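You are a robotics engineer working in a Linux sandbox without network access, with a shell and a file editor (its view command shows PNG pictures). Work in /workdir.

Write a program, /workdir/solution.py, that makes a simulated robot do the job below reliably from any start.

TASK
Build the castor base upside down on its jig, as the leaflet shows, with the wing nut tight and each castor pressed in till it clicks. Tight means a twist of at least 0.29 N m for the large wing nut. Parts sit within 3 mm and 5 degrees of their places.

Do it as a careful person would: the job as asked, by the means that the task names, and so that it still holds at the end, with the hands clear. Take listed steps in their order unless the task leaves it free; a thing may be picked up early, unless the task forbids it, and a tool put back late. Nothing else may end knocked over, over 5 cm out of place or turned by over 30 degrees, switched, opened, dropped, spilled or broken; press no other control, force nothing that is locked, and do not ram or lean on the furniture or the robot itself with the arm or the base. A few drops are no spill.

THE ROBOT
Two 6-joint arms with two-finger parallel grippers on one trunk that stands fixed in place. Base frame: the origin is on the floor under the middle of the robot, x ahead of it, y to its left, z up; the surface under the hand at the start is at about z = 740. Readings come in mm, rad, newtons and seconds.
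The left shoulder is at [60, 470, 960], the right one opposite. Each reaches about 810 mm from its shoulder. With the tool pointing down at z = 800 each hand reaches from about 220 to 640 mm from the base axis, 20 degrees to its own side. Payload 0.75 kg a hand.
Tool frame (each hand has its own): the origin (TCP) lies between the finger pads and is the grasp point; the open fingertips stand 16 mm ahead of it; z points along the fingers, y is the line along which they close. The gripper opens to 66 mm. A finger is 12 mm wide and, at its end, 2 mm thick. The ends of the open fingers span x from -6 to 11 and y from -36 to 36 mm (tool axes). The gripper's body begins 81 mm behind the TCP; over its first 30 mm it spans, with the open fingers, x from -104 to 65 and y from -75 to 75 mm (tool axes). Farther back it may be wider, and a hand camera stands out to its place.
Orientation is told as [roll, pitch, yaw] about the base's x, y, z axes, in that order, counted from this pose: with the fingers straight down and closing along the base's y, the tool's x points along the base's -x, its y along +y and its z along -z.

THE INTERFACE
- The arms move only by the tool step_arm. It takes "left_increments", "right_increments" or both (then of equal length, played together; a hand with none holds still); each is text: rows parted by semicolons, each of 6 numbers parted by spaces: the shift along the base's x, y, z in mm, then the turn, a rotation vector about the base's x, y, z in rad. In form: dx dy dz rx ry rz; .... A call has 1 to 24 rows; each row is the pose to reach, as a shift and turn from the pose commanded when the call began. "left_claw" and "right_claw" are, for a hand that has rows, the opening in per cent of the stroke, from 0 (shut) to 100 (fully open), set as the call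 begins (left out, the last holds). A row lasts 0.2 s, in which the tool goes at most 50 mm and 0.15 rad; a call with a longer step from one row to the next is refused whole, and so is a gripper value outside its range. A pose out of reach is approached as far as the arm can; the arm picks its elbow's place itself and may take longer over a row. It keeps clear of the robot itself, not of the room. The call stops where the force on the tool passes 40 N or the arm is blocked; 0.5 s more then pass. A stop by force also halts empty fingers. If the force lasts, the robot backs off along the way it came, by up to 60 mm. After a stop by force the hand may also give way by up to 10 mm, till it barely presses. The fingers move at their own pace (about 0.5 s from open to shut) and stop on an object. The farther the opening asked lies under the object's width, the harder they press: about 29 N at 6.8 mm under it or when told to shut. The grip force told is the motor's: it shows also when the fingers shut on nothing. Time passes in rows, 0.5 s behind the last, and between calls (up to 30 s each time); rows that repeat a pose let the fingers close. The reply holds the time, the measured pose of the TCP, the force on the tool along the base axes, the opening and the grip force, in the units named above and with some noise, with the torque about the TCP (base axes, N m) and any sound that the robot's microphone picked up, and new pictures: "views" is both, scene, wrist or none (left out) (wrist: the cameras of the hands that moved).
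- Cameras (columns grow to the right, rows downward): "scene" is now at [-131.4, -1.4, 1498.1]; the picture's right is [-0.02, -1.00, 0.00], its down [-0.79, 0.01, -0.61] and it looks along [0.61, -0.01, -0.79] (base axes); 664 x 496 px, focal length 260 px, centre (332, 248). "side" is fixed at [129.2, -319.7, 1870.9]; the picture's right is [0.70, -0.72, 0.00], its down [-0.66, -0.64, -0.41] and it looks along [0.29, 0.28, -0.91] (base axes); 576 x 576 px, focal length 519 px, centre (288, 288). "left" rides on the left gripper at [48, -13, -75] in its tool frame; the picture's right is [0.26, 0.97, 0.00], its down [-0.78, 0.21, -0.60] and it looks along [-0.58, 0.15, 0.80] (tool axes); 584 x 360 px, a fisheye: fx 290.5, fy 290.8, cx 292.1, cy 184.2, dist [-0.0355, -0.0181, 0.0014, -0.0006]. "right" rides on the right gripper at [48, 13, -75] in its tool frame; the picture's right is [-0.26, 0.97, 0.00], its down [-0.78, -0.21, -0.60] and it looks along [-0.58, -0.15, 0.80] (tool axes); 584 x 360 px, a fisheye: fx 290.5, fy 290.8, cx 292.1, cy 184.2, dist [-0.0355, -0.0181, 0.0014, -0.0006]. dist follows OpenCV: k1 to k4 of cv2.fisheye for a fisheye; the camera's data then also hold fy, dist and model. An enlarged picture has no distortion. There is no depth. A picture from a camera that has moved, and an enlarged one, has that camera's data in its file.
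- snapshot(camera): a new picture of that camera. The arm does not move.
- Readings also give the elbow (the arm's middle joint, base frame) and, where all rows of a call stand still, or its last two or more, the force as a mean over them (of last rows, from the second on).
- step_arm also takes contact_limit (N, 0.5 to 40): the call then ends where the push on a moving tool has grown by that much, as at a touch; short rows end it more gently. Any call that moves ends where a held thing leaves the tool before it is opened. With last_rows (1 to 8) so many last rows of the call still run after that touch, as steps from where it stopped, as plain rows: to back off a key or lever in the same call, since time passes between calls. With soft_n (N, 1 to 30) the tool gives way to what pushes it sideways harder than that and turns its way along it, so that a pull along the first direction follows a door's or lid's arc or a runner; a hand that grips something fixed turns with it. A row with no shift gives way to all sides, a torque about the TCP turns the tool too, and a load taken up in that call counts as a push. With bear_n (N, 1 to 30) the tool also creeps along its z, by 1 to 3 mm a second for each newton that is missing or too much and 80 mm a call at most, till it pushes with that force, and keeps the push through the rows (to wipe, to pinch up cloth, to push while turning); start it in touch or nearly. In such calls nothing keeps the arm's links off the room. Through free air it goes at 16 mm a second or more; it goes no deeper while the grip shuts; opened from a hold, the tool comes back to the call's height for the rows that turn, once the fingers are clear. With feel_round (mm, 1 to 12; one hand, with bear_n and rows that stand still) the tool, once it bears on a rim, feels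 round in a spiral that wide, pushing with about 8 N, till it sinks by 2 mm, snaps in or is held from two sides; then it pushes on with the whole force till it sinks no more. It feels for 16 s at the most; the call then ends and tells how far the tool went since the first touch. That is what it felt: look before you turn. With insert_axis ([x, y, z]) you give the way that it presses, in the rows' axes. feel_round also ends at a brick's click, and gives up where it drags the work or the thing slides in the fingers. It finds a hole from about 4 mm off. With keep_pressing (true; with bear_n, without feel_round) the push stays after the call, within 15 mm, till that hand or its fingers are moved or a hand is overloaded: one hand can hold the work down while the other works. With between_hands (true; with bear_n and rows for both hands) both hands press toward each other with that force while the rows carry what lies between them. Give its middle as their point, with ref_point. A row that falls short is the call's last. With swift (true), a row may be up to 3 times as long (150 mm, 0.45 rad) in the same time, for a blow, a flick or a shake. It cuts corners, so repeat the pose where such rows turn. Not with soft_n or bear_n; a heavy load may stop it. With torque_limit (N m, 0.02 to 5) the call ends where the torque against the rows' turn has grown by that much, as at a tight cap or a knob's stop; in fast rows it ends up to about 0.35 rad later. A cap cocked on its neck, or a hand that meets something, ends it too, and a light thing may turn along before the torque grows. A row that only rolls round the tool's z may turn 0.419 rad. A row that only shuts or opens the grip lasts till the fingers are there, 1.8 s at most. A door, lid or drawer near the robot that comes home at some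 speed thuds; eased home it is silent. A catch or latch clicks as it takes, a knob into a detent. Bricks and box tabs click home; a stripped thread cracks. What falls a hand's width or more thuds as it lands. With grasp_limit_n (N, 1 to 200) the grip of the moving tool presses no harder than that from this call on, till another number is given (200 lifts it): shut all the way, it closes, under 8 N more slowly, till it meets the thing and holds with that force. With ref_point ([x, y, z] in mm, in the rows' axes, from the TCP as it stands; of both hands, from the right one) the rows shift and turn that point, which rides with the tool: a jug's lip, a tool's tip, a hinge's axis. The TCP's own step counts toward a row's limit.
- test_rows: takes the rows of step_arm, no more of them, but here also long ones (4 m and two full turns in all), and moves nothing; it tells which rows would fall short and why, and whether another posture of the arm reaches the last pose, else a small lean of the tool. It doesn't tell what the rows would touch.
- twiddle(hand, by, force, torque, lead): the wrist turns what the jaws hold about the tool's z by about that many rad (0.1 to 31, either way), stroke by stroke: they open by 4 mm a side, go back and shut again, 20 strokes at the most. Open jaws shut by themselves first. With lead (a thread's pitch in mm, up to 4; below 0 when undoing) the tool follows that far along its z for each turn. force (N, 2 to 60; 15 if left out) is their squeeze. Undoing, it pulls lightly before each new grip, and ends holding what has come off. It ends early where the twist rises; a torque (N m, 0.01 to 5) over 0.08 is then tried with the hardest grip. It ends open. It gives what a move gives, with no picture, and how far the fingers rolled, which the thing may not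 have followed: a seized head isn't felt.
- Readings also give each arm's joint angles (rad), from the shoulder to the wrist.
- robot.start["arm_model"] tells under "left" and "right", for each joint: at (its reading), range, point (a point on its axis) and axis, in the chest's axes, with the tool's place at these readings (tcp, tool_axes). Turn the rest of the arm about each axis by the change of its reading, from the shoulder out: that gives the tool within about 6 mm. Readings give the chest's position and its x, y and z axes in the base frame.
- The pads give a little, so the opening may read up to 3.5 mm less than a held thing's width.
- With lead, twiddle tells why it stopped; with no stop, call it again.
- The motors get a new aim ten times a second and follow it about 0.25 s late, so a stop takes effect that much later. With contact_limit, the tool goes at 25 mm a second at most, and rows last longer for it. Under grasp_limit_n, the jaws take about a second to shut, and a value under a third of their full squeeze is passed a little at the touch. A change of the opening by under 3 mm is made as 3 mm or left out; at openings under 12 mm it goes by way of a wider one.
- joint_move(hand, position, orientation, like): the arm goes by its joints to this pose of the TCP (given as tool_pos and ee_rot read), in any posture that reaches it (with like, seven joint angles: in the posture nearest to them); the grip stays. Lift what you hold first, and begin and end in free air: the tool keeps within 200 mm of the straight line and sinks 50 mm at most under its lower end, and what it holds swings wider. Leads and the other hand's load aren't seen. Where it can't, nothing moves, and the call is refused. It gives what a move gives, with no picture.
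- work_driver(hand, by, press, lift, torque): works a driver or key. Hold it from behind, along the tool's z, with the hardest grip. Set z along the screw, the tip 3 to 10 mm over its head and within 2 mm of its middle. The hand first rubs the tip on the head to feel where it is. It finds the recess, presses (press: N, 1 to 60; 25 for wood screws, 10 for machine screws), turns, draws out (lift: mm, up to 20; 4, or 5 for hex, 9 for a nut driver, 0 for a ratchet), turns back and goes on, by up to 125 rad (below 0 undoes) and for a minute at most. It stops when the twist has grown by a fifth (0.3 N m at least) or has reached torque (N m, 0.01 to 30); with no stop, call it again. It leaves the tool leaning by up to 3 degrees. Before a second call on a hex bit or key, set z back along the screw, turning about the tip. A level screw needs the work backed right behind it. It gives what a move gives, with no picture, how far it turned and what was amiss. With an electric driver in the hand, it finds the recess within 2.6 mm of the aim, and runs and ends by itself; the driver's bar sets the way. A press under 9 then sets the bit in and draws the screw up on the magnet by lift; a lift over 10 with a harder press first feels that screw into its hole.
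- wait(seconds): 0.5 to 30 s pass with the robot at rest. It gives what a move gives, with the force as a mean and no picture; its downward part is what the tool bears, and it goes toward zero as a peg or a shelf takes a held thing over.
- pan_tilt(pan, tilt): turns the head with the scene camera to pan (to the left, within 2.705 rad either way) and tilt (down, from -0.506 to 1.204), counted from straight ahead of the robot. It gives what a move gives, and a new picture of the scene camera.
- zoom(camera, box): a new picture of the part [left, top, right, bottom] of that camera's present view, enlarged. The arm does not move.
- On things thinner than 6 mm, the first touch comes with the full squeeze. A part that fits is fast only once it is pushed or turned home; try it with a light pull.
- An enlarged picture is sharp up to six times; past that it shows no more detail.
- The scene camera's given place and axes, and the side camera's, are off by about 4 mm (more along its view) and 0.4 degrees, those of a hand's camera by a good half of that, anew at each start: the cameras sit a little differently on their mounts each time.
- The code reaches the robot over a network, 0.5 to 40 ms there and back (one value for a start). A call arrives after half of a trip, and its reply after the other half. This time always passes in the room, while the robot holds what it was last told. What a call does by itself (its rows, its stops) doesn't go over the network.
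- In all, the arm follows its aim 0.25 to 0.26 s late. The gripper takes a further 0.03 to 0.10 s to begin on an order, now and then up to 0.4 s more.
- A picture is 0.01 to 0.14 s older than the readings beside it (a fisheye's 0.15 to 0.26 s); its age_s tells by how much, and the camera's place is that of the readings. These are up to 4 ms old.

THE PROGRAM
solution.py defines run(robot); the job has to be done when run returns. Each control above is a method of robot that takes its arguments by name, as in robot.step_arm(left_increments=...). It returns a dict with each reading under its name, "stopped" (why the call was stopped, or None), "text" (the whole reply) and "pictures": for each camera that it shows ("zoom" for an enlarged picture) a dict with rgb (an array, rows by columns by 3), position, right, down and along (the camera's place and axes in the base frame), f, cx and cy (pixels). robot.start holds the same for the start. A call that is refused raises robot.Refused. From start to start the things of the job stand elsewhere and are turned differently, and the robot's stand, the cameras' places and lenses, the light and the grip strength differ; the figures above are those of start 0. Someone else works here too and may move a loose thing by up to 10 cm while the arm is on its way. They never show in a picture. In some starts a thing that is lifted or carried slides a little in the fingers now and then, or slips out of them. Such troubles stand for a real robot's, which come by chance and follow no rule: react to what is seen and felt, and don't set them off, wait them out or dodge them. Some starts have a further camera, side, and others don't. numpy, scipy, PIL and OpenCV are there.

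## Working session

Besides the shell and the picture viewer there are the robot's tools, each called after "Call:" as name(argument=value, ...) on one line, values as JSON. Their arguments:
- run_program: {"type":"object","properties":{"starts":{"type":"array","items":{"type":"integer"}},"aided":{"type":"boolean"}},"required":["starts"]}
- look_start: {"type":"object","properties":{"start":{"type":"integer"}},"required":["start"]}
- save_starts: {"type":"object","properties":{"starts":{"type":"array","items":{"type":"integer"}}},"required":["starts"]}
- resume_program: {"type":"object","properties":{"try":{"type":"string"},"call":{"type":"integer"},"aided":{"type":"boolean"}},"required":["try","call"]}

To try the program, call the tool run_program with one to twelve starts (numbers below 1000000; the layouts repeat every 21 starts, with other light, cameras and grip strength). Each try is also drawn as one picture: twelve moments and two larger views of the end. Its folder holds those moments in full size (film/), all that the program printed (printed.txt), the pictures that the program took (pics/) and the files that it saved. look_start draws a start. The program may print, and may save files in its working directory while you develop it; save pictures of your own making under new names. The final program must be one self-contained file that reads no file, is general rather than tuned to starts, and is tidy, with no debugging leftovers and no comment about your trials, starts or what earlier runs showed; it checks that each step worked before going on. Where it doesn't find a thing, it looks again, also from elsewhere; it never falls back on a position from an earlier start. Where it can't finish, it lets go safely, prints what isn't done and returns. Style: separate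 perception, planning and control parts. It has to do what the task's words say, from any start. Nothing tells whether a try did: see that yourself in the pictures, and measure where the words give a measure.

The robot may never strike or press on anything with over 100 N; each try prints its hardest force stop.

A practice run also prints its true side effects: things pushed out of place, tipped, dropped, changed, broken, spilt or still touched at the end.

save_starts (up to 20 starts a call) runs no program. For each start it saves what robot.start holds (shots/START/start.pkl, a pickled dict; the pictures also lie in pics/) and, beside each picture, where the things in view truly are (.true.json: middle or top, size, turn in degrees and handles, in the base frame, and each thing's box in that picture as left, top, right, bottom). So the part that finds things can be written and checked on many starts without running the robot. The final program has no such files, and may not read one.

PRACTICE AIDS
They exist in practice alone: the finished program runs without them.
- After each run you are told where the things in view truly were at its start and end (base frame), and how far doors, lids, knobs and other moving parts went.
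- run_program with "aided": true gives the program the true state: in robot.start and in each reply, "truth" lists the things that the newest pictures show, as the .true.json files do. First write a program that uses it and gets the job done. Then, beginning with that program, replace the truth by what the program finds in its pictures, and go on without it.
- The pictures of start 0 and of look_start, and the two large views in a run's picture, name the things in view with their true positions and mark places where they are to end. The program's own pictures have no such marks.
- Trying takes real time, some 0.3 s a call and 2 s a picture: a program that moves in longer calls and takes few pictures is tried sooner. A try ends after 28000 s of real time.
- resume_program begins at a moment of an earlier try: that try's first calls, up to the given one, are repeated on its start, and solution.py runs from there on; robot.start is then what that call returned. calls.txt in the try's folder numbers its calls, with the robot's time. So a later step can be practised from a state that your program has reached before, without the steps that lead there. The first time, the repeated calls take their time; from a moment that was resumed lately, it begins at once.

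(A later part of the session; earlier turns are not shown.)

```bash
cd /workdir; cat src/21_relief.py src/22_search.py src/23_survey.py
```

```text
class Relief:
    """The heights of what stands on the work top, on a grid."""

    CELL, CORNER, SIZE = 2.0, np.array([60.0, -900.0]), (480, 900)

    def __init__(self, bodies=(), ground=None):
        self.height = np.full(self.SIZE, TABLE, np.float32) if ground is None else ground.copy()
        for body in bodies:
            for solid in body.shape.solids:
                self.add(solid, body.pose)

    @classmethod
    def cells(cls, points):
        """The rows and columns under some points."""
        cells = np.clip((points[..., :2] - cls.CORNER) / cls.CELL + 0.5, 0, np.array(cls.SIZE) - 1)
        return cells[..., 0].astype(int), cells[..., 1].astype(int)

    @classmethod
    def grid(cls):
        """The middle of each cell, on the work top."""
        places = np.moveaxis(np.indices(cls.SIZE), 0, -1) * cls.CELL + cls.CORNER
        return np.dstack([places, np.full(cls.SIZE, TABLE)])

    @classmethod
    def within(cls, corners, margin):
        """The cells that lie inside a convex outline by at least a margin."""
        mask = cv2.fillConvexPoly(np.zeros(cls.SIZE, np.uint8), np.array(cls.cells(corners), np.int32).T[:, ::-1], 1)
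        return cv2.distanceTransform(mask, cv2.DIST_L2, 5) * cls.CELL > margin

    def add(self, solid, pose):
        rows, columns = self.cells(apply(pose, solid.points))
        box = np.s_[rows.min():rows.max() + 1, columns.min():columns.max() + 1]
        places = np.moveaxis(np.mgrid[box], 0, -1) * self.CELL + self.CORNER
        normals = solid.planes[:, :3] @ pose[:3, :3].T
        room = normals @ pose[:3, 3] - solid.planes[:, 3] - places @ normals[:, :2].T
        upward = normals[:, 2] >= 0
        top = (room[..., upward] / np.maximum(normals[upward, 2], 1e-6)).min(-1)
        bottom = (room[..., ~upward] / np.minimum(normals[~upward, 2], -1e-6)).max(-1)
        np.maximum(self.height[box], np.where(top >= bottom, top, 0), out=self.height[box])

    def widened(self, margin):
        """The heights with everything wider by a margin, or narrower by a negative one."""
        size = 2 * round(abs(margin) / self.CELL) + 1
        offsets = np.indices((size, size)) - size // 2
        disk = (np.hypot(*offsets) <= size // 2 + 0.3).astype(np.uint8)
        return (cv2.dilate if margin > 0 else cv2.erode)(self.height, disk)


BINS, SAMPLES, NEUTRAL = 8, 96, 70      # edge directions; samples of a sketch; a hidden edge's score


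def sketch(shape, eye):
    """A fixed number of the edge samples that an eye in the shape's frame sees."""
    sight = eye - shape.middle
    distance = math.sqrt(sight @ sight)
    key = (*(sight * 9 / distance).round(), round(math.log(distance)))
    if key not in shape.sketches:
        places, tangents, _ = shape.facing(eye)
        seen = np.flatnonzero(~hidden(eye, places, [(shape, np.eye(4))]))
        chosen = seen[np.linspace(0, len(seen) - 1, SAMPLES).astype(int)]
        shape.sketches[key] = np.c_[places[chosen], tangents[chosen]]
    return shape.sketches[key]


def outlined(view, clouds, grow=0):
    """The pixels within the outline of any of some clouds of points."""
    mask = np.zeros(view.size[::-1], np.uint8)
    for points in clouds:
        outline = cv2.convexHull(view.project(points).clip(-9000, 9000).round().astype(np.int32))
        cv2.fillConvexPoly(mask, outline, 1)
        if grow:
            cv2.polylines(mask, [outline], True, 1, 2 * grow)
    return mask > 0


def silhouette(view, bodies, grow=0):
    return outlined(view, [apply(b.pose, s.points) for b in bodies for s in b.shape.solids], grow)


def round_kernel(radius):
    return cv2.getStructuringElement(cv2.MORPH_ELLIPSE, (2 * radius + 1,) * 2)


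class EdgeMap:
    """How well each pixel of a view lies on an edge, for each direction that the edge may have.

    The coarse layers forgive a miss of SLACK pixels, the fine ones of about one.
    """

    SLACK = 4

    def __init__(self, view):
        self.view, fine, coarse = view, [], []
        for angle in np.arange(BINS) * math.pi / BINS:
            x, y = math.cos(angle), math.sin(angle)
            mix = np.array([[4 * x * x - 3, 8 * x * y, 4 * y * y - 3]], np.float32)
            energy = np.maximum(cv2.transform(view.tensor(1.2), mix), 0)
            across = np.zeros((3, 3), np.uint8)
            across[1, 1] = across[1 + round(y), 1 + round(x)] = across[1 - round(y), 1 - round(x)] = 1
            energy *= energy >= cv2.dilate(energy, across)
            ridges = (energy / (energy + (1.2 * FAINT) ** 2) * 255).astype(np.uint8)
            near = cv2.dilate(ridges, round_kernel(1))
            fine.append(np.maximum(near, cv2.dilate(ridges, round_kernel(2)) // 2))
            coarse.append(cv2.dilate(ridges, round_kernel(self.SLACK)))
        self.fine, self.coarse = np.array(fine), np.array(coarse)

    def blank(self, mask):
        self.fine[:, mask] = self.coarse[:, mask] = NEUTRAL

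    def erase(self, body):
        """Takes out a body's own edges, but not those of what may lie on it."""
        places, tangents, _ = visible_edges(self.view, body)
        pixels, normals, local = edge_pixels(self.view, body, places, tangents)
        along = normals[:, ::-1] * [1, -1] * self.view.f / local[:, 2:] * body.shape.step * 0.6
        strokes = np.stack([pixels - along, pixels + along], 1).round().astype(np.int32)
        for k in range(BINS):
            near = abs(normals @ [math.cos(k * math.pi / BINS), math.sin(k * math.pi / BINS)]) > 0.8
            for layer, width in ((self.fine[k], 5), (self.coarse[k], 2 * self.SLACK + 2)):
                mask = cv2.polylines(np.zeros_like(layer), strokes[near], False, 1, width)
                np.minimum(layer, NEUTRAL, out=layer, where=mask > 0)

    def scores(self, layers, shape, poses, offsets):
        """How well the shape matches at each pose (rows) when shifted by each offset (pixels)."""
        view = self.view
        relative = inverse(view.camera.pose) @ poses
        eyes = -np.einsum("tab,ta->tb", relative[:, :3, :3], relative[:, :3, 3])
        samples = np.array([sketch(shape, eye) for eye in eyes])
        axes = relative[:, :3, :3].transpose(0, 2, 1)
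        local, along = samples[..., :3] @ axes + relative[:, None, :3, 3], samples[..., 3:] @ axes
        flat = (local[..., :2] / np.maximum(local[..., 2:], 1)).clip(-2, 2)
        way = along[..., :2] - flat * along[..., 2:]
        bins = (np.arctan2(way[..., 0], -way[..., 1]) / math.pi * BINS).round().astype(int) % BINS
        pixels = (flat * view.f + view.centre).round().astype(int)
        low = pixels.min((0, 1)) + offsets.min(0)
        size = pixels.max((0, 1)) + offsets.max(0) - low + 1
        window = np.full((BINS, size[1], size[0]), NEUTRAL, np.uint8)
        a, b = np.clip(low, 0, view.size), np.clip(low + size, 0, view.size)
        if (b > a).all():
            window[:, a[1] - low[1]:b[1] - low[1], a[0] - low[0]:b[0] - low[0]] = (
                layers[:, a[1]:b[1], a[0]:b[0]])
        starts = (bins * size[1] + pixels[..., 1] - low[1]) * size[0] + pixels[..., 0] - low[0]
        steps, window = offsets[:, 1] * size[0] + offsets[:, 0], window.ravel()
        return np.array([window.take(start[:, None] + steps).sum(0, np.uint16)
                         for start in starts]) / (255.0 * SAMPLES)

    def placed(self, shape, rests, pixel, level):
        """The rests, on a level, moved so that the shape's middle shows at a pixel."""
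        poses, middles = rests.copy(), rests[:, :3, :3] @ shape.middle + rests[:, :3, 3]
        pixels = np.broadcast_to(pixel, (len(rests), 2))
        poses[:, :3, 3] += self.view.on_level(pixels, level + middles[:, 2:]) - middles
        return poses

    def search(self, shape, rests, region, count, level=TABLE):
        """The best matches with the shape's middle in a region: for each, its score and poses.

        rests are the poses that the shape may have over the origin of its support.
        """
        stride, found = self.SLACK + 1, []
        spots = np.argwhere(region[::stride, ::stride])[:, ::-1] * stride
        tiles = spots // round(0.1 * self.view.f) @ [1, 1000]
        for tile in np.unique(tiles):
            own = spots[tiles == tile]
            anchor = own.mean(0).round().astype(int)
            scores = self.scores(self.coarse, shape, self.placed(shape, rests, anchor, level), own - anchor)
            best = scores.max(0)
            while best.max() > 0.5:
                k = best.argmax()
                near = np.linalg.norm(own - own[k], axis=1) < 2.5 * stride
                found.append((best[k], own[k], rests[np.argsort(-scores[:, near].max(1))[:10]]))
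                best[near] = 0
        found.sort(key=lambda match: -match[0])
        matches = [self.sharpen(shape, likely, spot, level) for _, spot, likely in found[:count]]
        return sorted(matches, key=lambda match: -match[0])

    def sharpen(self, shape, rests, spot, level):
        """The best score in the fine layers near a spot, and the few poses that come close to it."""
        scale = self.view.f / norm(self.view.on_level(spot, level) - self.view.camera.pose[:3, 3])
        spins = np.array([0, -1, 1, -2, 2]) * 2.5 / (shape.radius * scale)
        rests = np.concatenate([turn(EZ, spin) @ rests for spin in spins])
        offsets = np.argwhere(round_kernel(11)) - 11
        scores = self.scores(self.fine, shape, self.placed(shape, rests, spot, level), offsets)
        best = scores.max(1).reshape(len(spins), -1)
        order = np.argsort(-best.max(0))[:3]
        order = order[best.max(0)[order] > best.max() - 0.04]
        chosen = best.argmax(0)[order] * best.shape[1] + order
        return best.max(), self.placed(shape, rests[chosen], spot + offsets[scores[chosen].argmax(1)], level)


def resting(shape, ups, turns, symmetry=1):
    """The poses of a shape on a level support: each of its directions in ups on top, at each turn."""
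    poses = []
    for up in map(unit, ups):
        level = swing(up, EZ) if up[2] > -0.999 else rot(EX * math.pi)
        height = -(shape.points @ up).min()
        poses += [frame(rot(EZ * k * 2 * math.pi / turns / symmetry) @ level, height * EZ)
                  for k in range(turns)]
    return np.array(poses)


def stitch(pictures):
    """One picture out of enlarged parts of the same camera's view."""
    f = pictures[0]["f"]
    boxes = np.array([np.r_[-p["cx"], -p["cy"], np.shape(p["rgb"])[1] - p["cx"],
                            np.shape(p["rgb"])[0] - p["cy"]] * f / p["f"] for p in pictures])
    low = boxes[:, :2].min(0) + 2
    size = (boxes[:, 2:].max(0) - 2 - low).astype(int)
    rgb = np.zeros((size[1], size[0], 3), np.uint8)
    for picture, box in zip(pictures, boxes):
        scale = f / picture["f"]
        cv2.warpAffine(np.ascontiguousarray(picture["rgb"]),
                       np.c_[np.eye(2) * scale, box[:2] - low + (scale - 1) / 2],
                       tuple(size), rgb, cv2.INTER_LINEAR, cv2.BORDER_TRANSPARENT)
    return dict(pictures[0], rgb=rgb, cx=-low[0], cy=-low[1])


class Colours:
    """A view's colours, as they differ from that of the bare work top round the jig."""

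    def __init__(self, view, centre):
        colour = np.log(cv2.GaussianBlur(view.rgb.astype(np.float32), (0, 0), 2) + 10)
        columns, rows = self.samples(view, centre).astype(int).T
        usual = np.median(colour[rows, columns], 0)
        colour -= usual
        self.light, self.warmth = colour.mean(2), colour[..., 0] - colour[..., 2]
        tint = np.linalg.norm(colour - self.light[..., None], axis=2) / max(norm(usual - usual.mean()), 0.08)
        self.bare = self.bare_patches(view.tensor(2.0), tint)

    @staticmethod
    def samples(view, centre):
        """Pixels of the work top to both sides of the jig; most of them show it bare."""
        places = centre + np.array(list(itertools.product(range(-220, 201, 20), range(-520, 521, 20), [0])))
        pixels = view.project(places[np.linalg.norm(places - centre, axis=1) > 240])
        return pixels[view.contains(pixels)]

    def bare_patches(self, tensor, tint):
        """The smooth patches that have the work top's colour."""
        smooth = (tensor[..., 0] + tensor[..., 2] < FAINT ** 2) & (tint < 1.1)
        labels = cv2.connectedComponents(smooth.astype(np.uint8), connectivity=4)[1]
        area = np.bincount(labels.ravel())
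        tint, light = (np.bincount(labels.ravel(), part.ravel()) / np.maximum(area, 1)
                       for part in (tint, self.light))
        keep = (area > 300) & (tint < 0.55) & (light > -0.6) & (light < 0.25)
        keep[0] = False
        return keep[labels]

    def like(self, shape):
        """The pixels that have a colour which a part may have."""
        darkest, lightest, coldest, warmest = TONES[shape]
        return ((self.light > darkest) & (self.light < lightest) & ~self.bare
                & (self.warmth > coldest) & (self.warmth < warmest))


def all_round(count):
    """Directions that are spread evenly over the sphere."""
    rise = (np.arange(count) + 0.5) / count * 2 - 1
    angles = np.arange(count) * math.pi * (3 - math.sqrt(5))
    return np.c_[np.sqrt(1 - rise ** 2)[:, None] * np.c_[np.cos(angles), np.sin(angles)], rise]


def pitched(step):
    """Directions all round in a shape's x-z plane."""
    return [(math.sin(angle * DEG), 0, math.cos(angle * DEG)) for angle in range(0, 360, step)]


TONES = {LEG: (-3, 3, -0.3, 0.5), DISC: (-1, 1, 0.65, 3), CASTOR: (-3, -0.25, -0.1, 0.5),
         WASHER: (-0.3, 1, 0, 0.6), BUSH: (-0.25, 3, 0.05, 0.6), NUT: (-1, 1, -0.3, 0.6)}
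USUAL_RESTS = {     # in the order of the search: large parts first
    LEG: resting(LEG, [EZ], 72), DISC: resting(DISC, [EZ], 1), CASTOR: resting(CASTOR, [EY, -EY], 24),
    WASHER: resting(WASHER, [EZ], 1), BUSH: np.r_[resting(BUSH, [EZ, -EZ], 1), resting(BUSH, [(1, 0, 0.2)], 18)],
    NUT: resting(NUT, [EZ], 12, 2)}
ODD_RESTS = {
    LEG: resting(LEG, [EY, -EY, (0.07, 0, -1), (0.15, 0, 1), (-0.15, 0, 1)], 72),
    DISC: resting(DISC, [(0.2, 0, 1), (0.4, 0, 1), (0.36, 0, -1), -EZ], 12),
    CASTOR: resting(CASTOR, [*pitched(15), *all_round(40)], 18),
    BUSH: resting(BUSH, pitched(20)[1:9], 18), NUT: resting(NUT, all_round(40), 14),
    WASHER: resting(WASHER, [(0.3, 0, 1), (0.7, 0, 1)], 10)}
LOOK_ALIKES = {     # turns of a part that leave most of its outline as it is
    CASTOR: [shift(AXLE) @ turn(EY, k * 15 * DEG) @ turn(EZ, flip) @ shift(-AXLE)
             for k in range(24) for flip in (0, math.pi)]}
FIXTURE_RESTS = {RACK: resting(RACK, [EZ], 120, 2), PEG_BOARD: resting(PEG_BOARD, [EZ], 120, 2),
                 STAND: resting(STAND, [EZ], 8, 4)}


def observe(view, shape, pose, spread, covers=(), reach=0, widths=(5, 3, 2, 1.3, 1, 1)):
    """A shape fitted to a view, from a pose that may be off by reach, among some other bodies."""
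    body, others = Body(pose, spread, shape), view.covers
    view.covers = others + [(cover.shape, cover.pose, False) for cover in covers]
    if reach:
        depth = apply(inverse(view.camera.pose) @ pose, shape.middle)[2]
        offset, _ = best_offset(view, [body], reach * view.f / depth)
        body.pose = shift(view.camera.pose[:3, :2] @ offset * depth / view.f) @ pose
    fit([(view, [body])], widths)
    view.covers = others
    return body


def best_of(bodies):
    return max(bodies, key=lambda body: body.evidence)


def locate(view, shape, poses, spread, covers, reach):
    """The best fit from the first of some poses or, if that is poor, from any of them; or None."""
    covers = [body for body in covers if norm(body.centre - poses[0][:3, 3]) < body.shape.radius + 170]
    widths = (8, 5, 3, 2, 1.3, 1, 1)
    fits = [observe(view, shape, poses[0], spread, covers),
            observe(view, shape, poses[0], spread, covers, reach, widths)]
    if best_of(fits).support < 0.64:
        fits += [observe(view, shape, pose, spread, covers, reach, widths) for pose in poses[1:]]
    body = best_of(fits)
    return body if body.support > 0.5 and body.seen > 20 else None


def find_hub(view):
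    """The hub on its jig, anywhere before the robot, or None."""
    box = np.array(list(itertools.product((350, 720), (-300, 300), [TABLE + 45])))
    matches = EdgeMap(view).search(HUB, resting(HUB, [EZ], 12, 5), outlined(view, [box]), 6)
    hubs = [observe(view, HUB, pose, level_spread(pose, 8, 8, 0.007, 0.2), widths=(8, 5, 3, 2, 1.3, 1, 1))
            for _, poses in matches[:2] for pose in poses[:1]]
    if not hubs or best_of(hubs).support < 0.55:
        return None
    pose = best_of(hubs).pose
    place = view.on_level(view.project(pose[:3, 3]), TABLE)
    return Body(frame(rot(EZ * heading(pose[:, 0])), place), shape=HUB)


class Survey:
    """What one view of the work top shows, apart from the things that are known already."""

    def __init__(self, edges, supports, known, region, colours):
        """Parts may lie on the supports, but not on the other known things."""
        self.view, self.edges, self.colours = edges.view, edges, colours
        self.known, self.found, self.region = supports + known, [], region.copy()
        for body in self.known:
            self.explain(body, body in supports)

    def explain(self, body, support=False):
        """Takes a thing out of the search."""
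        if not support and body.shape is not DISC:
            mask = silhouette(self.view, [body], 2)
            self.edges.blank(mask)
            self.region &= ~mask
        elif len(body.shape.edges):
            self.edges.erase(body)

    def fixtures(self):
        for shape, rests in FIXTURE_RESTS.items():
            matches = self.edges.search(shape, rests, self.region, 12)
            bodies = [observe(self.view, shape, poses[0], level_spread(poses[0], 5, 1, 0.004, 0.05),
                              widths=(3, 2, 1.3, 1)) for _, poses in matches[:3]]
            if bodies and best_of(bodies).support > 0.5:
                self.known.append(best_of(bodies))
                self.explain(self.known[-1], True)
        return [body for body in self.known if body.shape in FIXTURE_RESTS]

    def strange(self):
        """The pixels that show neither the bare work top nor a thing that is known."""
        return ~self.colours.bare & ~silhouette(self.view, self.known + self.found, 12)

    def parts(self, wanted):
        """Finds up to so many loose parts of each shape, first in their usual rests, then in any."""
        for rests, least in ((USUAL_RESTS, 0.6), (ODD_RESTS, 0.48)):
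            for shape, count in wanted.items():
                missing = count - sum(body.shape is shape for body in self.found)
                if missing > 0:
                    self.look_for(shape, rests[shape] if rests is USUAL_RESTS
                                  else np.r_[USUAL_RESTS[shape], rests[shape]], missing, least)
        return self.found

    def likely_region(self, shape, like):
        """Where a part's middle may be: among pixels of its colour, but not on some broad thing."""
        if shape is LEG:
            return self.region & like
        scale = self.view.f / norm(self.view.camera.pose[:3, 3] - self.known[0].centre)
        broad = cv2.morphologyEx(self.strange().astype(np.uint8), cv2.MORPH_OPEN,
                                 np.ones((round(30 * scale), round(200 * scale)), np.uint8))
        like = like & self.region & (broad == 0)
        return self.region & (cv2.blur(like.astype(np.float32), (round(shape.radius * 0.7 * scale),) * 2) > 0.25)

    def look_for(self, shape, rests, count, least):
        floor, like = Relief(self.known + self.found).widened(-3), self.colours.like(shape)
        matches = self.edges.search(shape, rests, self.likely_region(shape, like), 30 + 8 * count)
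        matches = [(score, poses, apply(poses[0], shape.middle)) for score, poses in matches if score > 0.45]
        bodies = []
        while matches and len(bodies) < count + 8 and sum(b.support > 0.62 for b in bodies) < count:
            score, _, place = matches[0]
            same = [norm(other - place) < min(30, shape.radius) for _, _, other in matches]
            rivals = [pose for (other, poses, _), near in zip(matches, same) if near and other > score - 0.06
                      for pose in poses]
            matches = [match for match, near in zip(matches, same) if not near]
            bodies.append(self.examine(shape, rivals[:8], floor))
            if like[silhouette(self.view, bodies[-1:])].mean() < 0.4:
                bodies[-1].support = 0.0
        for body in sorted(bodies, key=lambda body: -body.support):
            column, row = self.view.project(body.centre).clip(0, self.view.size - 1).astype(int)
            if count > 0 and body.support > least and self.region[row, column]:
                self.found.append(body)
                self.explain(body)
                count -= 1

    def examine(self, shape, poses, floor):
        """The best fit from some matches, and from the turns of that fit that look much like it."""
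        covers = self.known + self.found
        body = best_of(self.settled(shape, pose, floor, covers) for pose in poses)
        if shape in LOOK_ALIKES and body.support > 0.42:
            turned = [observe(self.view, shape, body.pose @ change, None, covers, widths=(1.5,))
                      for change in LOOK_ALIKES[shape]]
            turned.sort(key=lambda other: -other.evidence)
            body = best_of([body] + [self.settled(shape, other.pose, floor, covers) for other in turned[:3]])
        return body

    def settled(self, shape, pose, floor, covers):
        """Fits a match, once it is moved along its ray till it lies on what is under it."""
        ray = self.view.camera.pose[:3, 3] - apply(pose, shape.middle)
        moves = np.outer(np.arange(-30, 90), ray / ray[2])
        points = apply(pose, shape.points) + moves[:, None]
        clear = (points[..., 2] - floor[Relief.cells(points)]).min(1) > -0.8
        pose = shift(moves[clear.argmax()]) @ pose
        return observe(self.view, shape, pose, level_spread(pose, 4, 1.5, 0.06, 0.2), covers,
                       widths=(3, 2, 1.3, 1, 1))
```

```bash
cd /workdir; cat src/24_scene.py src/25_observer.py src/26_calib.py src/30_kin.py
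```

```text
@dataclasses.dataclass
class Load:
    """A part in a hand, and the grip that it was taken with."""

    shape: Shape
    held: np.ndarray            # its pose in the tool's frame
    width: float
    opening: float
    presses: bool


class Scene:
    """What is known about the work top: the hub, the parts that are fitted or loose, and the rest."""

    SWEEP = 215.0               # how far from the hub the fitted legs reach

    def __init__(self, hub):
        self.hub, self.home = hub, heading(hub.pose[:, 0])
        self.fitted = {}        # by (shape, slot): the part's pose in the hub's frame
        self.tight = False
        self.loose, self.fixtures = [], []
        self.top = None         # the corners of the work top, as far as it was seen
        self.tall = Relief([self.jig]).height
        self.tall[Relief.grid()[..., 0] < 205] = TABLE + 100        # the robot's own stand
        self.ground = self.tall.copy()                              # with things of unknown kind

    @property
    def centre(self):
        return self.hub.pose[:3, 3]

    @property
    def jig(self):
        return Body(shift(self.centre), shape=JIG)

    @property
    def turned(self):
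        """How far the hub is turned from the way that it stood at first."""
        return wrap(heading(self.hub.pose[:, 0]) - self.home)

    def turn_hub(self, angle):
        self.hub.pose = self.hub.pose @ turn(EZ, angle)

    def turn_toward(self, leg, slot):
        """The turn of the hub that would bring a slot's socket to that of a leg's pose."""
        return wrap(heading(apply(leg, EX * SOCKET) - self.centre) - heading(self.hub.pose[:, 0]) - slot * 72 * DEG)

    def assembly(self, without=()):
        return [self.hub] + [Body(self.hub.pose @ pose, shape=key[0])
                             for key, pose in self.fitted.items() if key not in without]

    def empty(self, shape):
        """The slots that still lack a kind of part."""
        return [slot for slot in range(FITTINGS[shape].count) if (shape, slot) not in self.fitted]

    def next_shape(self):
        """The first kind of part in the leaflet's order that is not all in yet, or None."""
        return next((shape for shape in FITTINGS if self.empty(shape)), None)

    def missing(self):
        """How many parts of each kind are neither fitted nor known to lie somewhere."""
        return {shape: len(self.empty(shape)) - sum(body.shape is shape for body in self.loose)
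                for shape in USUAL_RESTS}

    def in_the_way(self):
        """The loose parts that a fitted leg may run into."""
        clouds = [apply(body.pose, body.shape.cloud) - self.centre for body in self.loose]
        return [body for body, cloud in zip(self.loose, clouds)
                if ((np.hypot(*cloud.T[:2]) < self.SWEEP) & (cloud[:, 2] > SLOT_FLOOR - 3)).any()]

    def lying_on(self, body):
        """The loose parts that lie on or over another."""
        top, found = Relief([body]).widened(-2), []
        for other in self.loose:
            cloud = apply(other.pose, other.shape.cloud)
            under = top[Relief.cells(cloud)]
            if other is not body and ((under > TABLE + 1) & (cloud[:, 2] > under + 1)).sum() > 2:
                if other.centre[2] > body.centre[2]:
                    found.append(other)
        return found


def spun(pose, point, angles):
    """A pose turned about the vertical through a point, by each of some angles in degrees."""
    return turned_about(pose, point, EZ, np.array(angles) * DEG)


def is_seated(body, seat, across):
    """Whether a part is down in a seat whose place is known to within across."""
    tip = FITTINGS[body.shape].tip
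    miss = apply(body.pose, tip) - apply(seat, tip)
    loosely = body.shape in (NUT, CASTOR)       # these two go the last of the way later
    return (norm(miss[:2]) < across and abs(miss[2]) < (3.5 if loosely else 2.0)
            and lean(body.pose) < (7 if loosely else 3.5) * DEG)


class Observer:
    """Keeps a scene up to date from pictures."""

    def __init__(self, scene):
        self.scene = scene

    def overview(self, view):
        """Takes in the head's view of the whole work top."""
        scene, edges, colours = self.scene, EdgeMap(view), Colours(view, self.scene.centre)
        first = scene.top is None
        if first:
            outline = cv2.convexHull(np.argwhere(colours.bare)[:, ::-1].astype(np.int32))
            scene.top = view.on_level(outline[:, 0], TABLE)
        self.find_turn(edges)
        self.check_seats(view)
        within = np.array(list(itertools.product((200, 840), (-800, 700), [TABLE + 10])))
        survey = self.survey(edges, colours, outlined(view, [scene.top]) & outlined(view, [within]))
        if first:
            scene.fixtures = survey.fixtures()
        scene.loose += survey.parts(scene.missing())
        heights = self.unknown_heights(view, survey.strange())
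        if first:
            scene.tall = np.maximum(scene.tall, np.where(heights > TABLE + 120, heights, 0))
        scene.ground = np.maximum(scene.tall, np.where(heights > TABLE + 120, 0, heights))

    def close_view(self, view):
        """Takes in a wide view from a hand's camera."""
        scene, edges = self.scene, EdgeMap(view)
        if len(Colours.samples(view, scene.centre)) < 20:
            return
        fingers = silhouette(view, [Body(view.camera.pose @ pose, shape=shape) for shape, pose, _ in view.covers], 4)
        edges.blank(fingers)
        pixels = np.moveaxis(np.indices(view.size[::-1])[::-1], 0, -1)
        near = np.linalg.norm(view.on_level(pixels, TABLE) - view.camera.pose[:3, 3], axis=-1) < 420
        for body in self.survey(edges, Colours(view, scene.centre), near & ~fingers).parts(scene.missing()):
            scene.loose.append(body)
            close = np.linalg.norm(Relief.grid() - body.centre, axis=-1) < body.shape.radius + 50
            scene.ground[close] = scene.tall[close]

    def survey(self, edges, colours, region):
        """Forgets the loose parts that are gone, and gives a search of the view for new ones."""
        scene = self.scene
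        scene.loose = [body for body in scene.loose if self.may_be_there(edges.view, body)]
        flat = [body for body in scene.assembly() if body.shape in (HUB, LEG, DISC)]
        rest = [body for body in scene.assembly() if body.shape not in (HUB, LEG, DISC)]
        region = region & (cv2.erode(colours.bare.astype(np.uint8), round_kernel(6)) == 0)
        return Survey(edges, [*flat, scene.jig, *scene.fixtures], rest + scene.loose, region, colours)

    def covers(self, *without):
        """All the bodies of the scene but some loose ones and some (shape, slot)."""
        scene = self.scene
        return [scene.jig, *scene.assembly(without), *scene.fixtures,
                *(body for body in scene.loose if body not in without)]

    def may_be_there(self, view, body):
        """Whether the view shows a loose part where it was, or could not show it."""
        seen = observe(view, body.shape, body.pose, level_spread(body.pose, 2, 1, 0.02, 0.04), self.covers(body))
        return seen.support > 0.5 or seen.seen < 0.15 * len(body.shape.edges)

    def find_turn(self, edges):
        """Finds how the hub is turned, from its legs if it has any."""
        scene, view = self.scene, edges.view
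        legs = {slot: pose for (shape, slot), pose in scene.fitted.items() if shape is LEG}
        turns = np.arange(-180, 180) * DEG
        hubs, still = scene.hub.pose @ turn(EZ, turns), np.zeros((1, 2), int)
        scores = [edges.scores(edges.coarse, LEG, hubs @ pose, still) for pose in legs.values()]
        scores = np.mean(scores or [edges.scores(edges.fine, HUB, hubs, still)], 0)[:, 0]
        scene.turn_hub(turns[np.argmax(scores - 0.1 * abs(turns))])
        misses = []
        for slot, pose in legs.items():
            pose = scene.hub.pose @ pose
            leg = observe(view, LEG, pose, level_spread(pose, 3, 0.5, 0.005, 0.03), self.covers((LEG, slot)))
            if leg.support > 0.5:
                misses.append(scene.turn_toward(leg.pose, slot))
        if misses:
            scene.turn_hub(np.mean(misses))

    def check_seats(self, view):
        """Drops the fitted parts that are gone, and takes as loose those that lie in an empty seat."""
        scene, order = self.scene, list(FITTINGS)
        for shape, slot in [(shape, slot) for shape in order for slot in range(FITTINGS[shape].count)]:
            key, later = (shape, slot), order[order.index(shape) + 1:]
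            if key in scene.fitted and shape is not NUT and any(other[0] in later for other in scene.fitted):
                continue
            if key in scene.fitted:
                body = self.in_seat(view, shape, slot)
                if body.support < 0.35 and body.seen > 30:
                    del scene.fitted[key]
            elif shape is scene.next_shape() and scene.missing()[shape] > 0:
                body = self.in_seat(view, shape, slot)
                if body.support > 0.6 and all(norm(body.centre - other.centre) > 10 for other in scene.loose):
                    scene.loose.append(body)

    def in_seat(self, view, shape, slot):
        """The best fit of a part at a seat, in any turn that it may have there."""
        seat = self.scene.hub.pose @ self.scene.fitted.get((shape, slot), seat_pose(shape, slot))
        spread, covers = level_spread(seat, 2.5, 3 if shape is NUT else 1, 0.02, 0.1), self.covers((shape, slot))
        body = observe(view, shape, seat, spread, covers, 3)
        if body.support < 0.6 and shape in (NUT, CASTOR):
            body = best_of(observe(view, shape, pose, spread, covers, 5)
                           for pose in spun(seat, seat[:3, 3], range(0, 360, 20)))
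        return body

    def unknown_heights(self, view, strange):
        """How high a thing may stand on each cell, if all of it is to show in the strange pixels."""
        strange = cv2.morphologyEx(strange.astype(np.uint8), cv2.MORPH_OPEN, round_kernel(7))
        strange = cv2.morphologyEx(strange, cv2.MORPH_CLOSE, round_kernel(12)) > 0
        grid, heights = Relief.grid(), np.full(Relief.SIZE, TABLE, np.float32)
        alive = Relief.within(self.scene.top, 10) & view.contains(view.project(grid))
        for rise in range(0, 300, 6):
            pixels = view.project(grid[alive] + rise * EZ)
            columns, rows = pixels.clip(0, view.size - 1).astype(int).T
            alive[alive] = strange[rows, columns]
            heights[alive] = TABLE + rise + 6
        return heights

    def refine(self, view, body):
        """Fits a loose part anew from a close picture; tells whether it is still there."""
        seen = locate(view, body.shape, spun(body.pose, body.centre, (0, 14, -14, 28, -28)),
                      level_spread(body.pose, 4, 1.5, 0.06, 0.15), self.covers(body), 12)
        if seen:
            body.pose = seen.pose
        return bool(seen)

    def find_load(self, view, tool, load):
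        """Fits a held part anew, which may have slid or swung between the fingers; gives its body or None."""
        pad = inverse(load.held) @ shift(PAD)
        carry = np.kron(np.eye(2), pad[:3, :3])
        carry[:3, 3:] = np.cross(np.eye(3), pad[:3, 3]) @ pad[:3, :3]
        spread = carry @ np.diag(np.square([2, 0.5, 2, 0.03, 0.12, 0.03])) @ carry.T
        poses = tool @ turned_about(load.held, PAD, EY, np.array([0, 8, -8, 18, -18, 30, -30]) * DEG)
        body = locate(view, load.shape, poses, spread, self.covers(), 8)
        if body:
            load.held = inverse(tool) @ body.pose
        return body

    def find_hub(self, view, pose, covers=()):
        """The hub's pose as a hand's camera sees it, or None. Its turn is kept, where it shows."""
        scene, spin = self.scene, 0.001 if (DISC, 0) in self.scene.fitted else 0.04
        hub = locate(view, HUB, spun(pose, pose[:3, 3], (0, 6, -6) if spin > 0.01 else (0,)),
                     level_spread(pose, 2, 1, 0.004, spin), [*scene.assembly()[1:], *covers], 4)
        if hub:
            scene.turn_hub(wrap(heading(hub.pose[:, 0]) - heading(scene.hub.pose[:, 0])))
        return hub and hub.pose

    def find_leg(self, view, pose, slot, covers=()):
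        """A fitted leg's pose as a hand's camera sees it, or None. The hub's turn is set by it."""
        scene = self.scene
        leg = locate(view, LEG, spun(pose, scene.centre, (0, 5, -5, 10, -10)), level_spread(pose, 3, 1, 0.004, 0.03),
                     [*scene.assembly([(LEG, slot)]), *covers], 12)
        if leg:
            scene.turn_hub(scene.turn_toward(leg.pose, slot))
        return leg and leg.pose

    def find_released(self, view, shape, pose):
        """A part that was let go over a pose, as it has come to rest; or None."""
        poses = [pose, *(raised(pose, height) for height in (4, 10, 18))]
        return locate(view, shape, poses, level_spread(pose, 1.5, 4, 0.04, 0.08), self.covers(), 5)

    def find_nut(self, view):
        """The nut's height over the washer, or None. Its pose is kept in the scene."""
        scene = self.scene
        disc, nut = (scene.hub.pose @ scene.fitted[shape, 0] for shape in (DISC, NUT))
        seen = locate(view, DISC, [disc], level_spread(disc, 2, 1, 0.004, 0.001), [Body(nut, shape=NUT)], 3)
        if not seen:
            return None
        offset = shift(seen.pose[:3, 3] - disc[:3, 3])
        body = best_of(observe(view, NUT, pose, level_spread(nut, 0.7, 2, 0.01, 0.2), widths=(8, 5, 3, 2, 1.3, 1, 1))
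                       for pose in offset @ nut @ turn(EZ, np.arange(8) * math.pi / 8))
        if body.support < 0.5:
            return None
        height = (inverse(seen.pose) @ body.pose)[2, 3]
        own = turn(EZ, heading(body.pose[:, 0]) - heading(scene.hub.pose[:, 0]))
        scene.fitted[NUT, 0] = raised(own, HUB_TOP + height)
        return height - DISC_TOP - WASHER_TOP


def find_mount(view, mount, fingers):
    """The camera's pose in the tool's frame, from the fingers' outlines in its picture."""
    own = View.__new__(View)
    own.__dict__.update(view.__dict__, covers=[])
    own.camera = Body(mount, [2.5, 2.5, 2.5, 0.004, 0.004, 0.004])
    offset = best_offset(own, fingers, 0.06 * own.f)[0] / own.f
    own.camera.pose = mount @ shift(*(-90 * offset), 0)
    fit([(own, fingers)])
    return own.camera if min(finger.support for finger in fingers) > 0.4 else None


def find_camera(view, hub, doubt):
    """Fits the view's camera, whose aim may be off by up to doubt, to the hub on its jig."""
    told, best = view.camera.pose, (0.0, None)
    for roll in (0.0, 0.05, -0.05, 0.1, -0.1)[:1 + 2 * round(doubt / 0.1)]:
        view.camera = Body(told, [20, 20, 20, 0.1, 0.1, 0.1])
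        view.camera.pose = told @ turn(EZ, roll)
        aim_camera(view, [hub], doubt * view.f)
        fit([(view, [hub])], (8, 6, 4, 3, 2, 1.3, 1, 1))
        best = max(best, (hub.support, view.camera), key=lambda pair: pair[0])
        if best[0] > 0.72:
            break
    view.camera = best[1]
    return best[0] > 0.55


class Calibration:
    """Learns how the arms truly stand, and where the hub is, from their cameras' pictures of it.

    The unknowns of each arm are its joints' offsets, its base and its camera's mount.
    """

    ARM = [3 * DEG] * 6 + [1.5] * 3 + [0.15 * DEG] * 3 + [2.5] * 3 + [0.25 * DEG] * 3
    HUB = [15, 15, 0.1, 1e-4, 1e-4, 0.1]
    NOISE = np.diag(np.square([0.4] * 3 + [0.1 * DEG] * 3))

    def __init__(self, arms, hub):
        self.arms, self.hub, self.hub_guess = arms, hub, hub.pose.copy()
        self.mounts = [arm.mount for arm in arms]
        self.spread = np.array(self.ARM * len(arms) + self.HUB)
        self.errors = np.zeros(len(self.spread))
        self.sightings = []

    def add(self, arm, camera, of_hub):
        """Notes a fitted camera: its pose in the hub's world, or in the tool's frame."""
        seen = inverse(self.hub.pose) @ camera.pose if of_hub else camera.pose
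        noise = camera.covariance + self.NOISE * (1 if of_hub else 0.5)
        self.sightings.append((arm, arm.q if of_hub else None, seen,
                               np.linalg.cholesky(np.linalg.inv(noise)).T))

    def adopt(self, errors):
        for arm, mount, own in zip(self.arms, self.mounts, errors[:-6].reshape(-1, 18)):
            shoulder = arm.chain.shoulder
            arm.chain.offsets = own[:6]
            arm.chain.base = shift(shoulder) @ twist(own[6:12]) @ shift(-shoulder)
            arm.mount = mount @ twist(own[12:])
        self.hub.pose = self.hub_guess @ twist(errors[-6:])

    def misses(self, errors):
        self.adopt(errors)
        back = inverse(self.hub.pose)
        return np.array([weight @ untwist(inverse(seen) @ (
            arm.mount if q is None else back @ arm.chain.forward(q) @ arm.mount))
            for arm, q, seen, weight in self.sightings])

    def solve(self):
        """Adopts the errors that explain the sightings best; gives each sighting's miss."""
        for _ in range(3):
            misses = self.misses(self.errors)
            slopes = np.stack([self.misses(self.errors + step * 1e-3) - misses
                               for step in np.diag(self.spread)], -1) * 1e3
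            step = np.zeros(len(self.spread))
            for count in range(4):
                left = np.linalg.norm(misses + slopes @ step, axis=1)
                trust = 1 / np.sqrt(1 + (left / 4) ** 2) if count else np.ones(len(left))
                rows = (slopes * trust[:, None, None]).reshape(-1, len(step))
                step = -np.linalg.solve(rows.T @ rows + np.eye(len(step)), self.errors / self.spread
                                        + rows.T @ (misses * trust[:, None]).ravel())
            self.errors = self.errors + step * self.spread
        return np.linalg.norm(self.misses(self.errors), axis=1)


# ======================================================================================
# Planning
# ======================================================================================

class Chain:
    """The kinematics of one arm: waist, shoulder, elbow, forearm roll, wrist pitch and roll.

    Joint angles are always the ones that the motors read; offsets and base say how the arm truly
    stands. The wrist is kept bent to one side, since the arm gets stuck where it is straight.
    Most methods take stacks of angles or poses as well.
    """

    UPPER, FORE, HAND = np.array([59.55, 0.0, 300.0]), 300.0, 199.75
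    JOINTS = [0, 1, 3, 4, 5, 6]             # the readings have a seventh, unused, joint
    AXES = np.array([EZ, EY, EY, EZ, EY, EZ])
    CROSS = np.cross(np.eye(3), AXES[:, None])
    SPARE = np.array([0.05, 0.05, 0.25, 0.3, 0.05, 0.12])       # what a plan leaves of each range

    def __init__(self, model, chest):
        self.shoulder = np.array(chest, float).round() + model["point"][1]
        self.outward = np.sign(self.shoulder[1])
        self.signs = np.where(self.AXES[:, 2] > 0, model["axis"][0][2], 1.0)
        self.low, self.high = np.array(model["range"])[self.JOINTS].T + [[0.06], [-0.06]]
        self.low[2], self.low[4] = 0.3, 0.25
        self.offsets, self.base = np.zeros(6), np.eye(4)

    def links(self, q):
        """The rotation after each joint, and the places of the elbow, the wrist and the TCP."""
        angles = (q * self.signs)[..., None, None]
        own = np.eye(3) + np.sin(angles) * self.CROSS + (1 - np.cos(angles)) * (self.CROSS @ self.CROSS)
        turns = list(itertools.accumulate(np.moveaxis(own, -3, 0), np.matmul))
        elbow = self.shoulder + turns[1] @ self.UPPER
        wrist = elbow + turns[2][..., 2] * self.FORE
        return turns, elbow, wrist, wrist + turns[5][..., 2] * self.HAND

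    def reading(self, q):
        """The pose that the robot reads at these joint angles."""
        turns, _, _, tcp = self.links(q)
        return frame(turns[5], tcp)

    def forward(self, q):
        """The true pose at these joint angles."""
        return self.base @ self.reading(q + self.offsets)

    def jacobian(self, q):
        turns, elbow, wrist, tcp = self.links(q)
        axes = np.einsum("jab,jb->ja", np.array(turns), self.AXES) * self.signs[:, None]
        return np.c_[np.cross(axes, tcp - np.array([self.shoulder] * 2 + [elbow] + [wrist] * 3)), axes].T

    def angles(self, reading):
        """The joint angles, elbow up, at which the robot reads a pose; stretched if it is too far."""
        wrist = reading[..., :3, 3] - reading[..., :3, 2] * self.HAND - self.shoulder
        (x, y, z), upper = np.moveaxis(wrist, -1, 0), norm(self.UPPER)
        cosine = (x * x + y * y + z * z - upper ** 2 - self.FORE ** 2) / (2 * upper * self.FORE)
        bend, crank = np.arccos(np.clip(cosine, -1, 1)), math.atan2(self.UPPER[0], self.UPPER[2])
        waist = np.arctan2(y, x)
        slope = np.arctan2(np.hypot(x, y), z) - np.arctan2(np.sin(bend), upper / self.FORE + np.cos(bend))
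        rest = turn(EY, -slope - bend) @ turn(EZ, -waist) @ reading
        return self.signs * np.stack([
            waist, slope - crank, bend + crank, np.arctan2(rest[..., 1, 2], rest[..., 0, 2]),
            np.arccos(np.clip(rest[..., 2, 2], -1, 1)), np.arctan2(rest[..., 2, 1], -rest[..., 2, 0])], -1)

    def solve(self, pose):
        """The joint angles for a true pose, whether they are within the ranges or not."""
        return self.angles(inverse(self.base) @ pose) - self.offsets

    def allows(self, q, spare=0.0):
        return ((q > self.low + spare) & (q < self.high - spare)).all(-1)

    def strain(self, q):
        """How ill a posture suits fine work: stretched, twisted or near the end of a range."""
        room = np.minimum(q - self.low, self.high - q)
        cost = ((np.maximum(0.9 - q[..., 2], 0) / 0.2) ** 2 + (q[..., 3] / 2.2) ** 2
                + (np.maximum(0.7 - q[..., 4], 0) / 0.3) ** 2
                + ((np.maximum(0.25 - room[..., 4:], 0) / 0.2) ** 2).sum(-1))
        return np.where(self.allows(q, self.SPARE), cost, np.inf)
```

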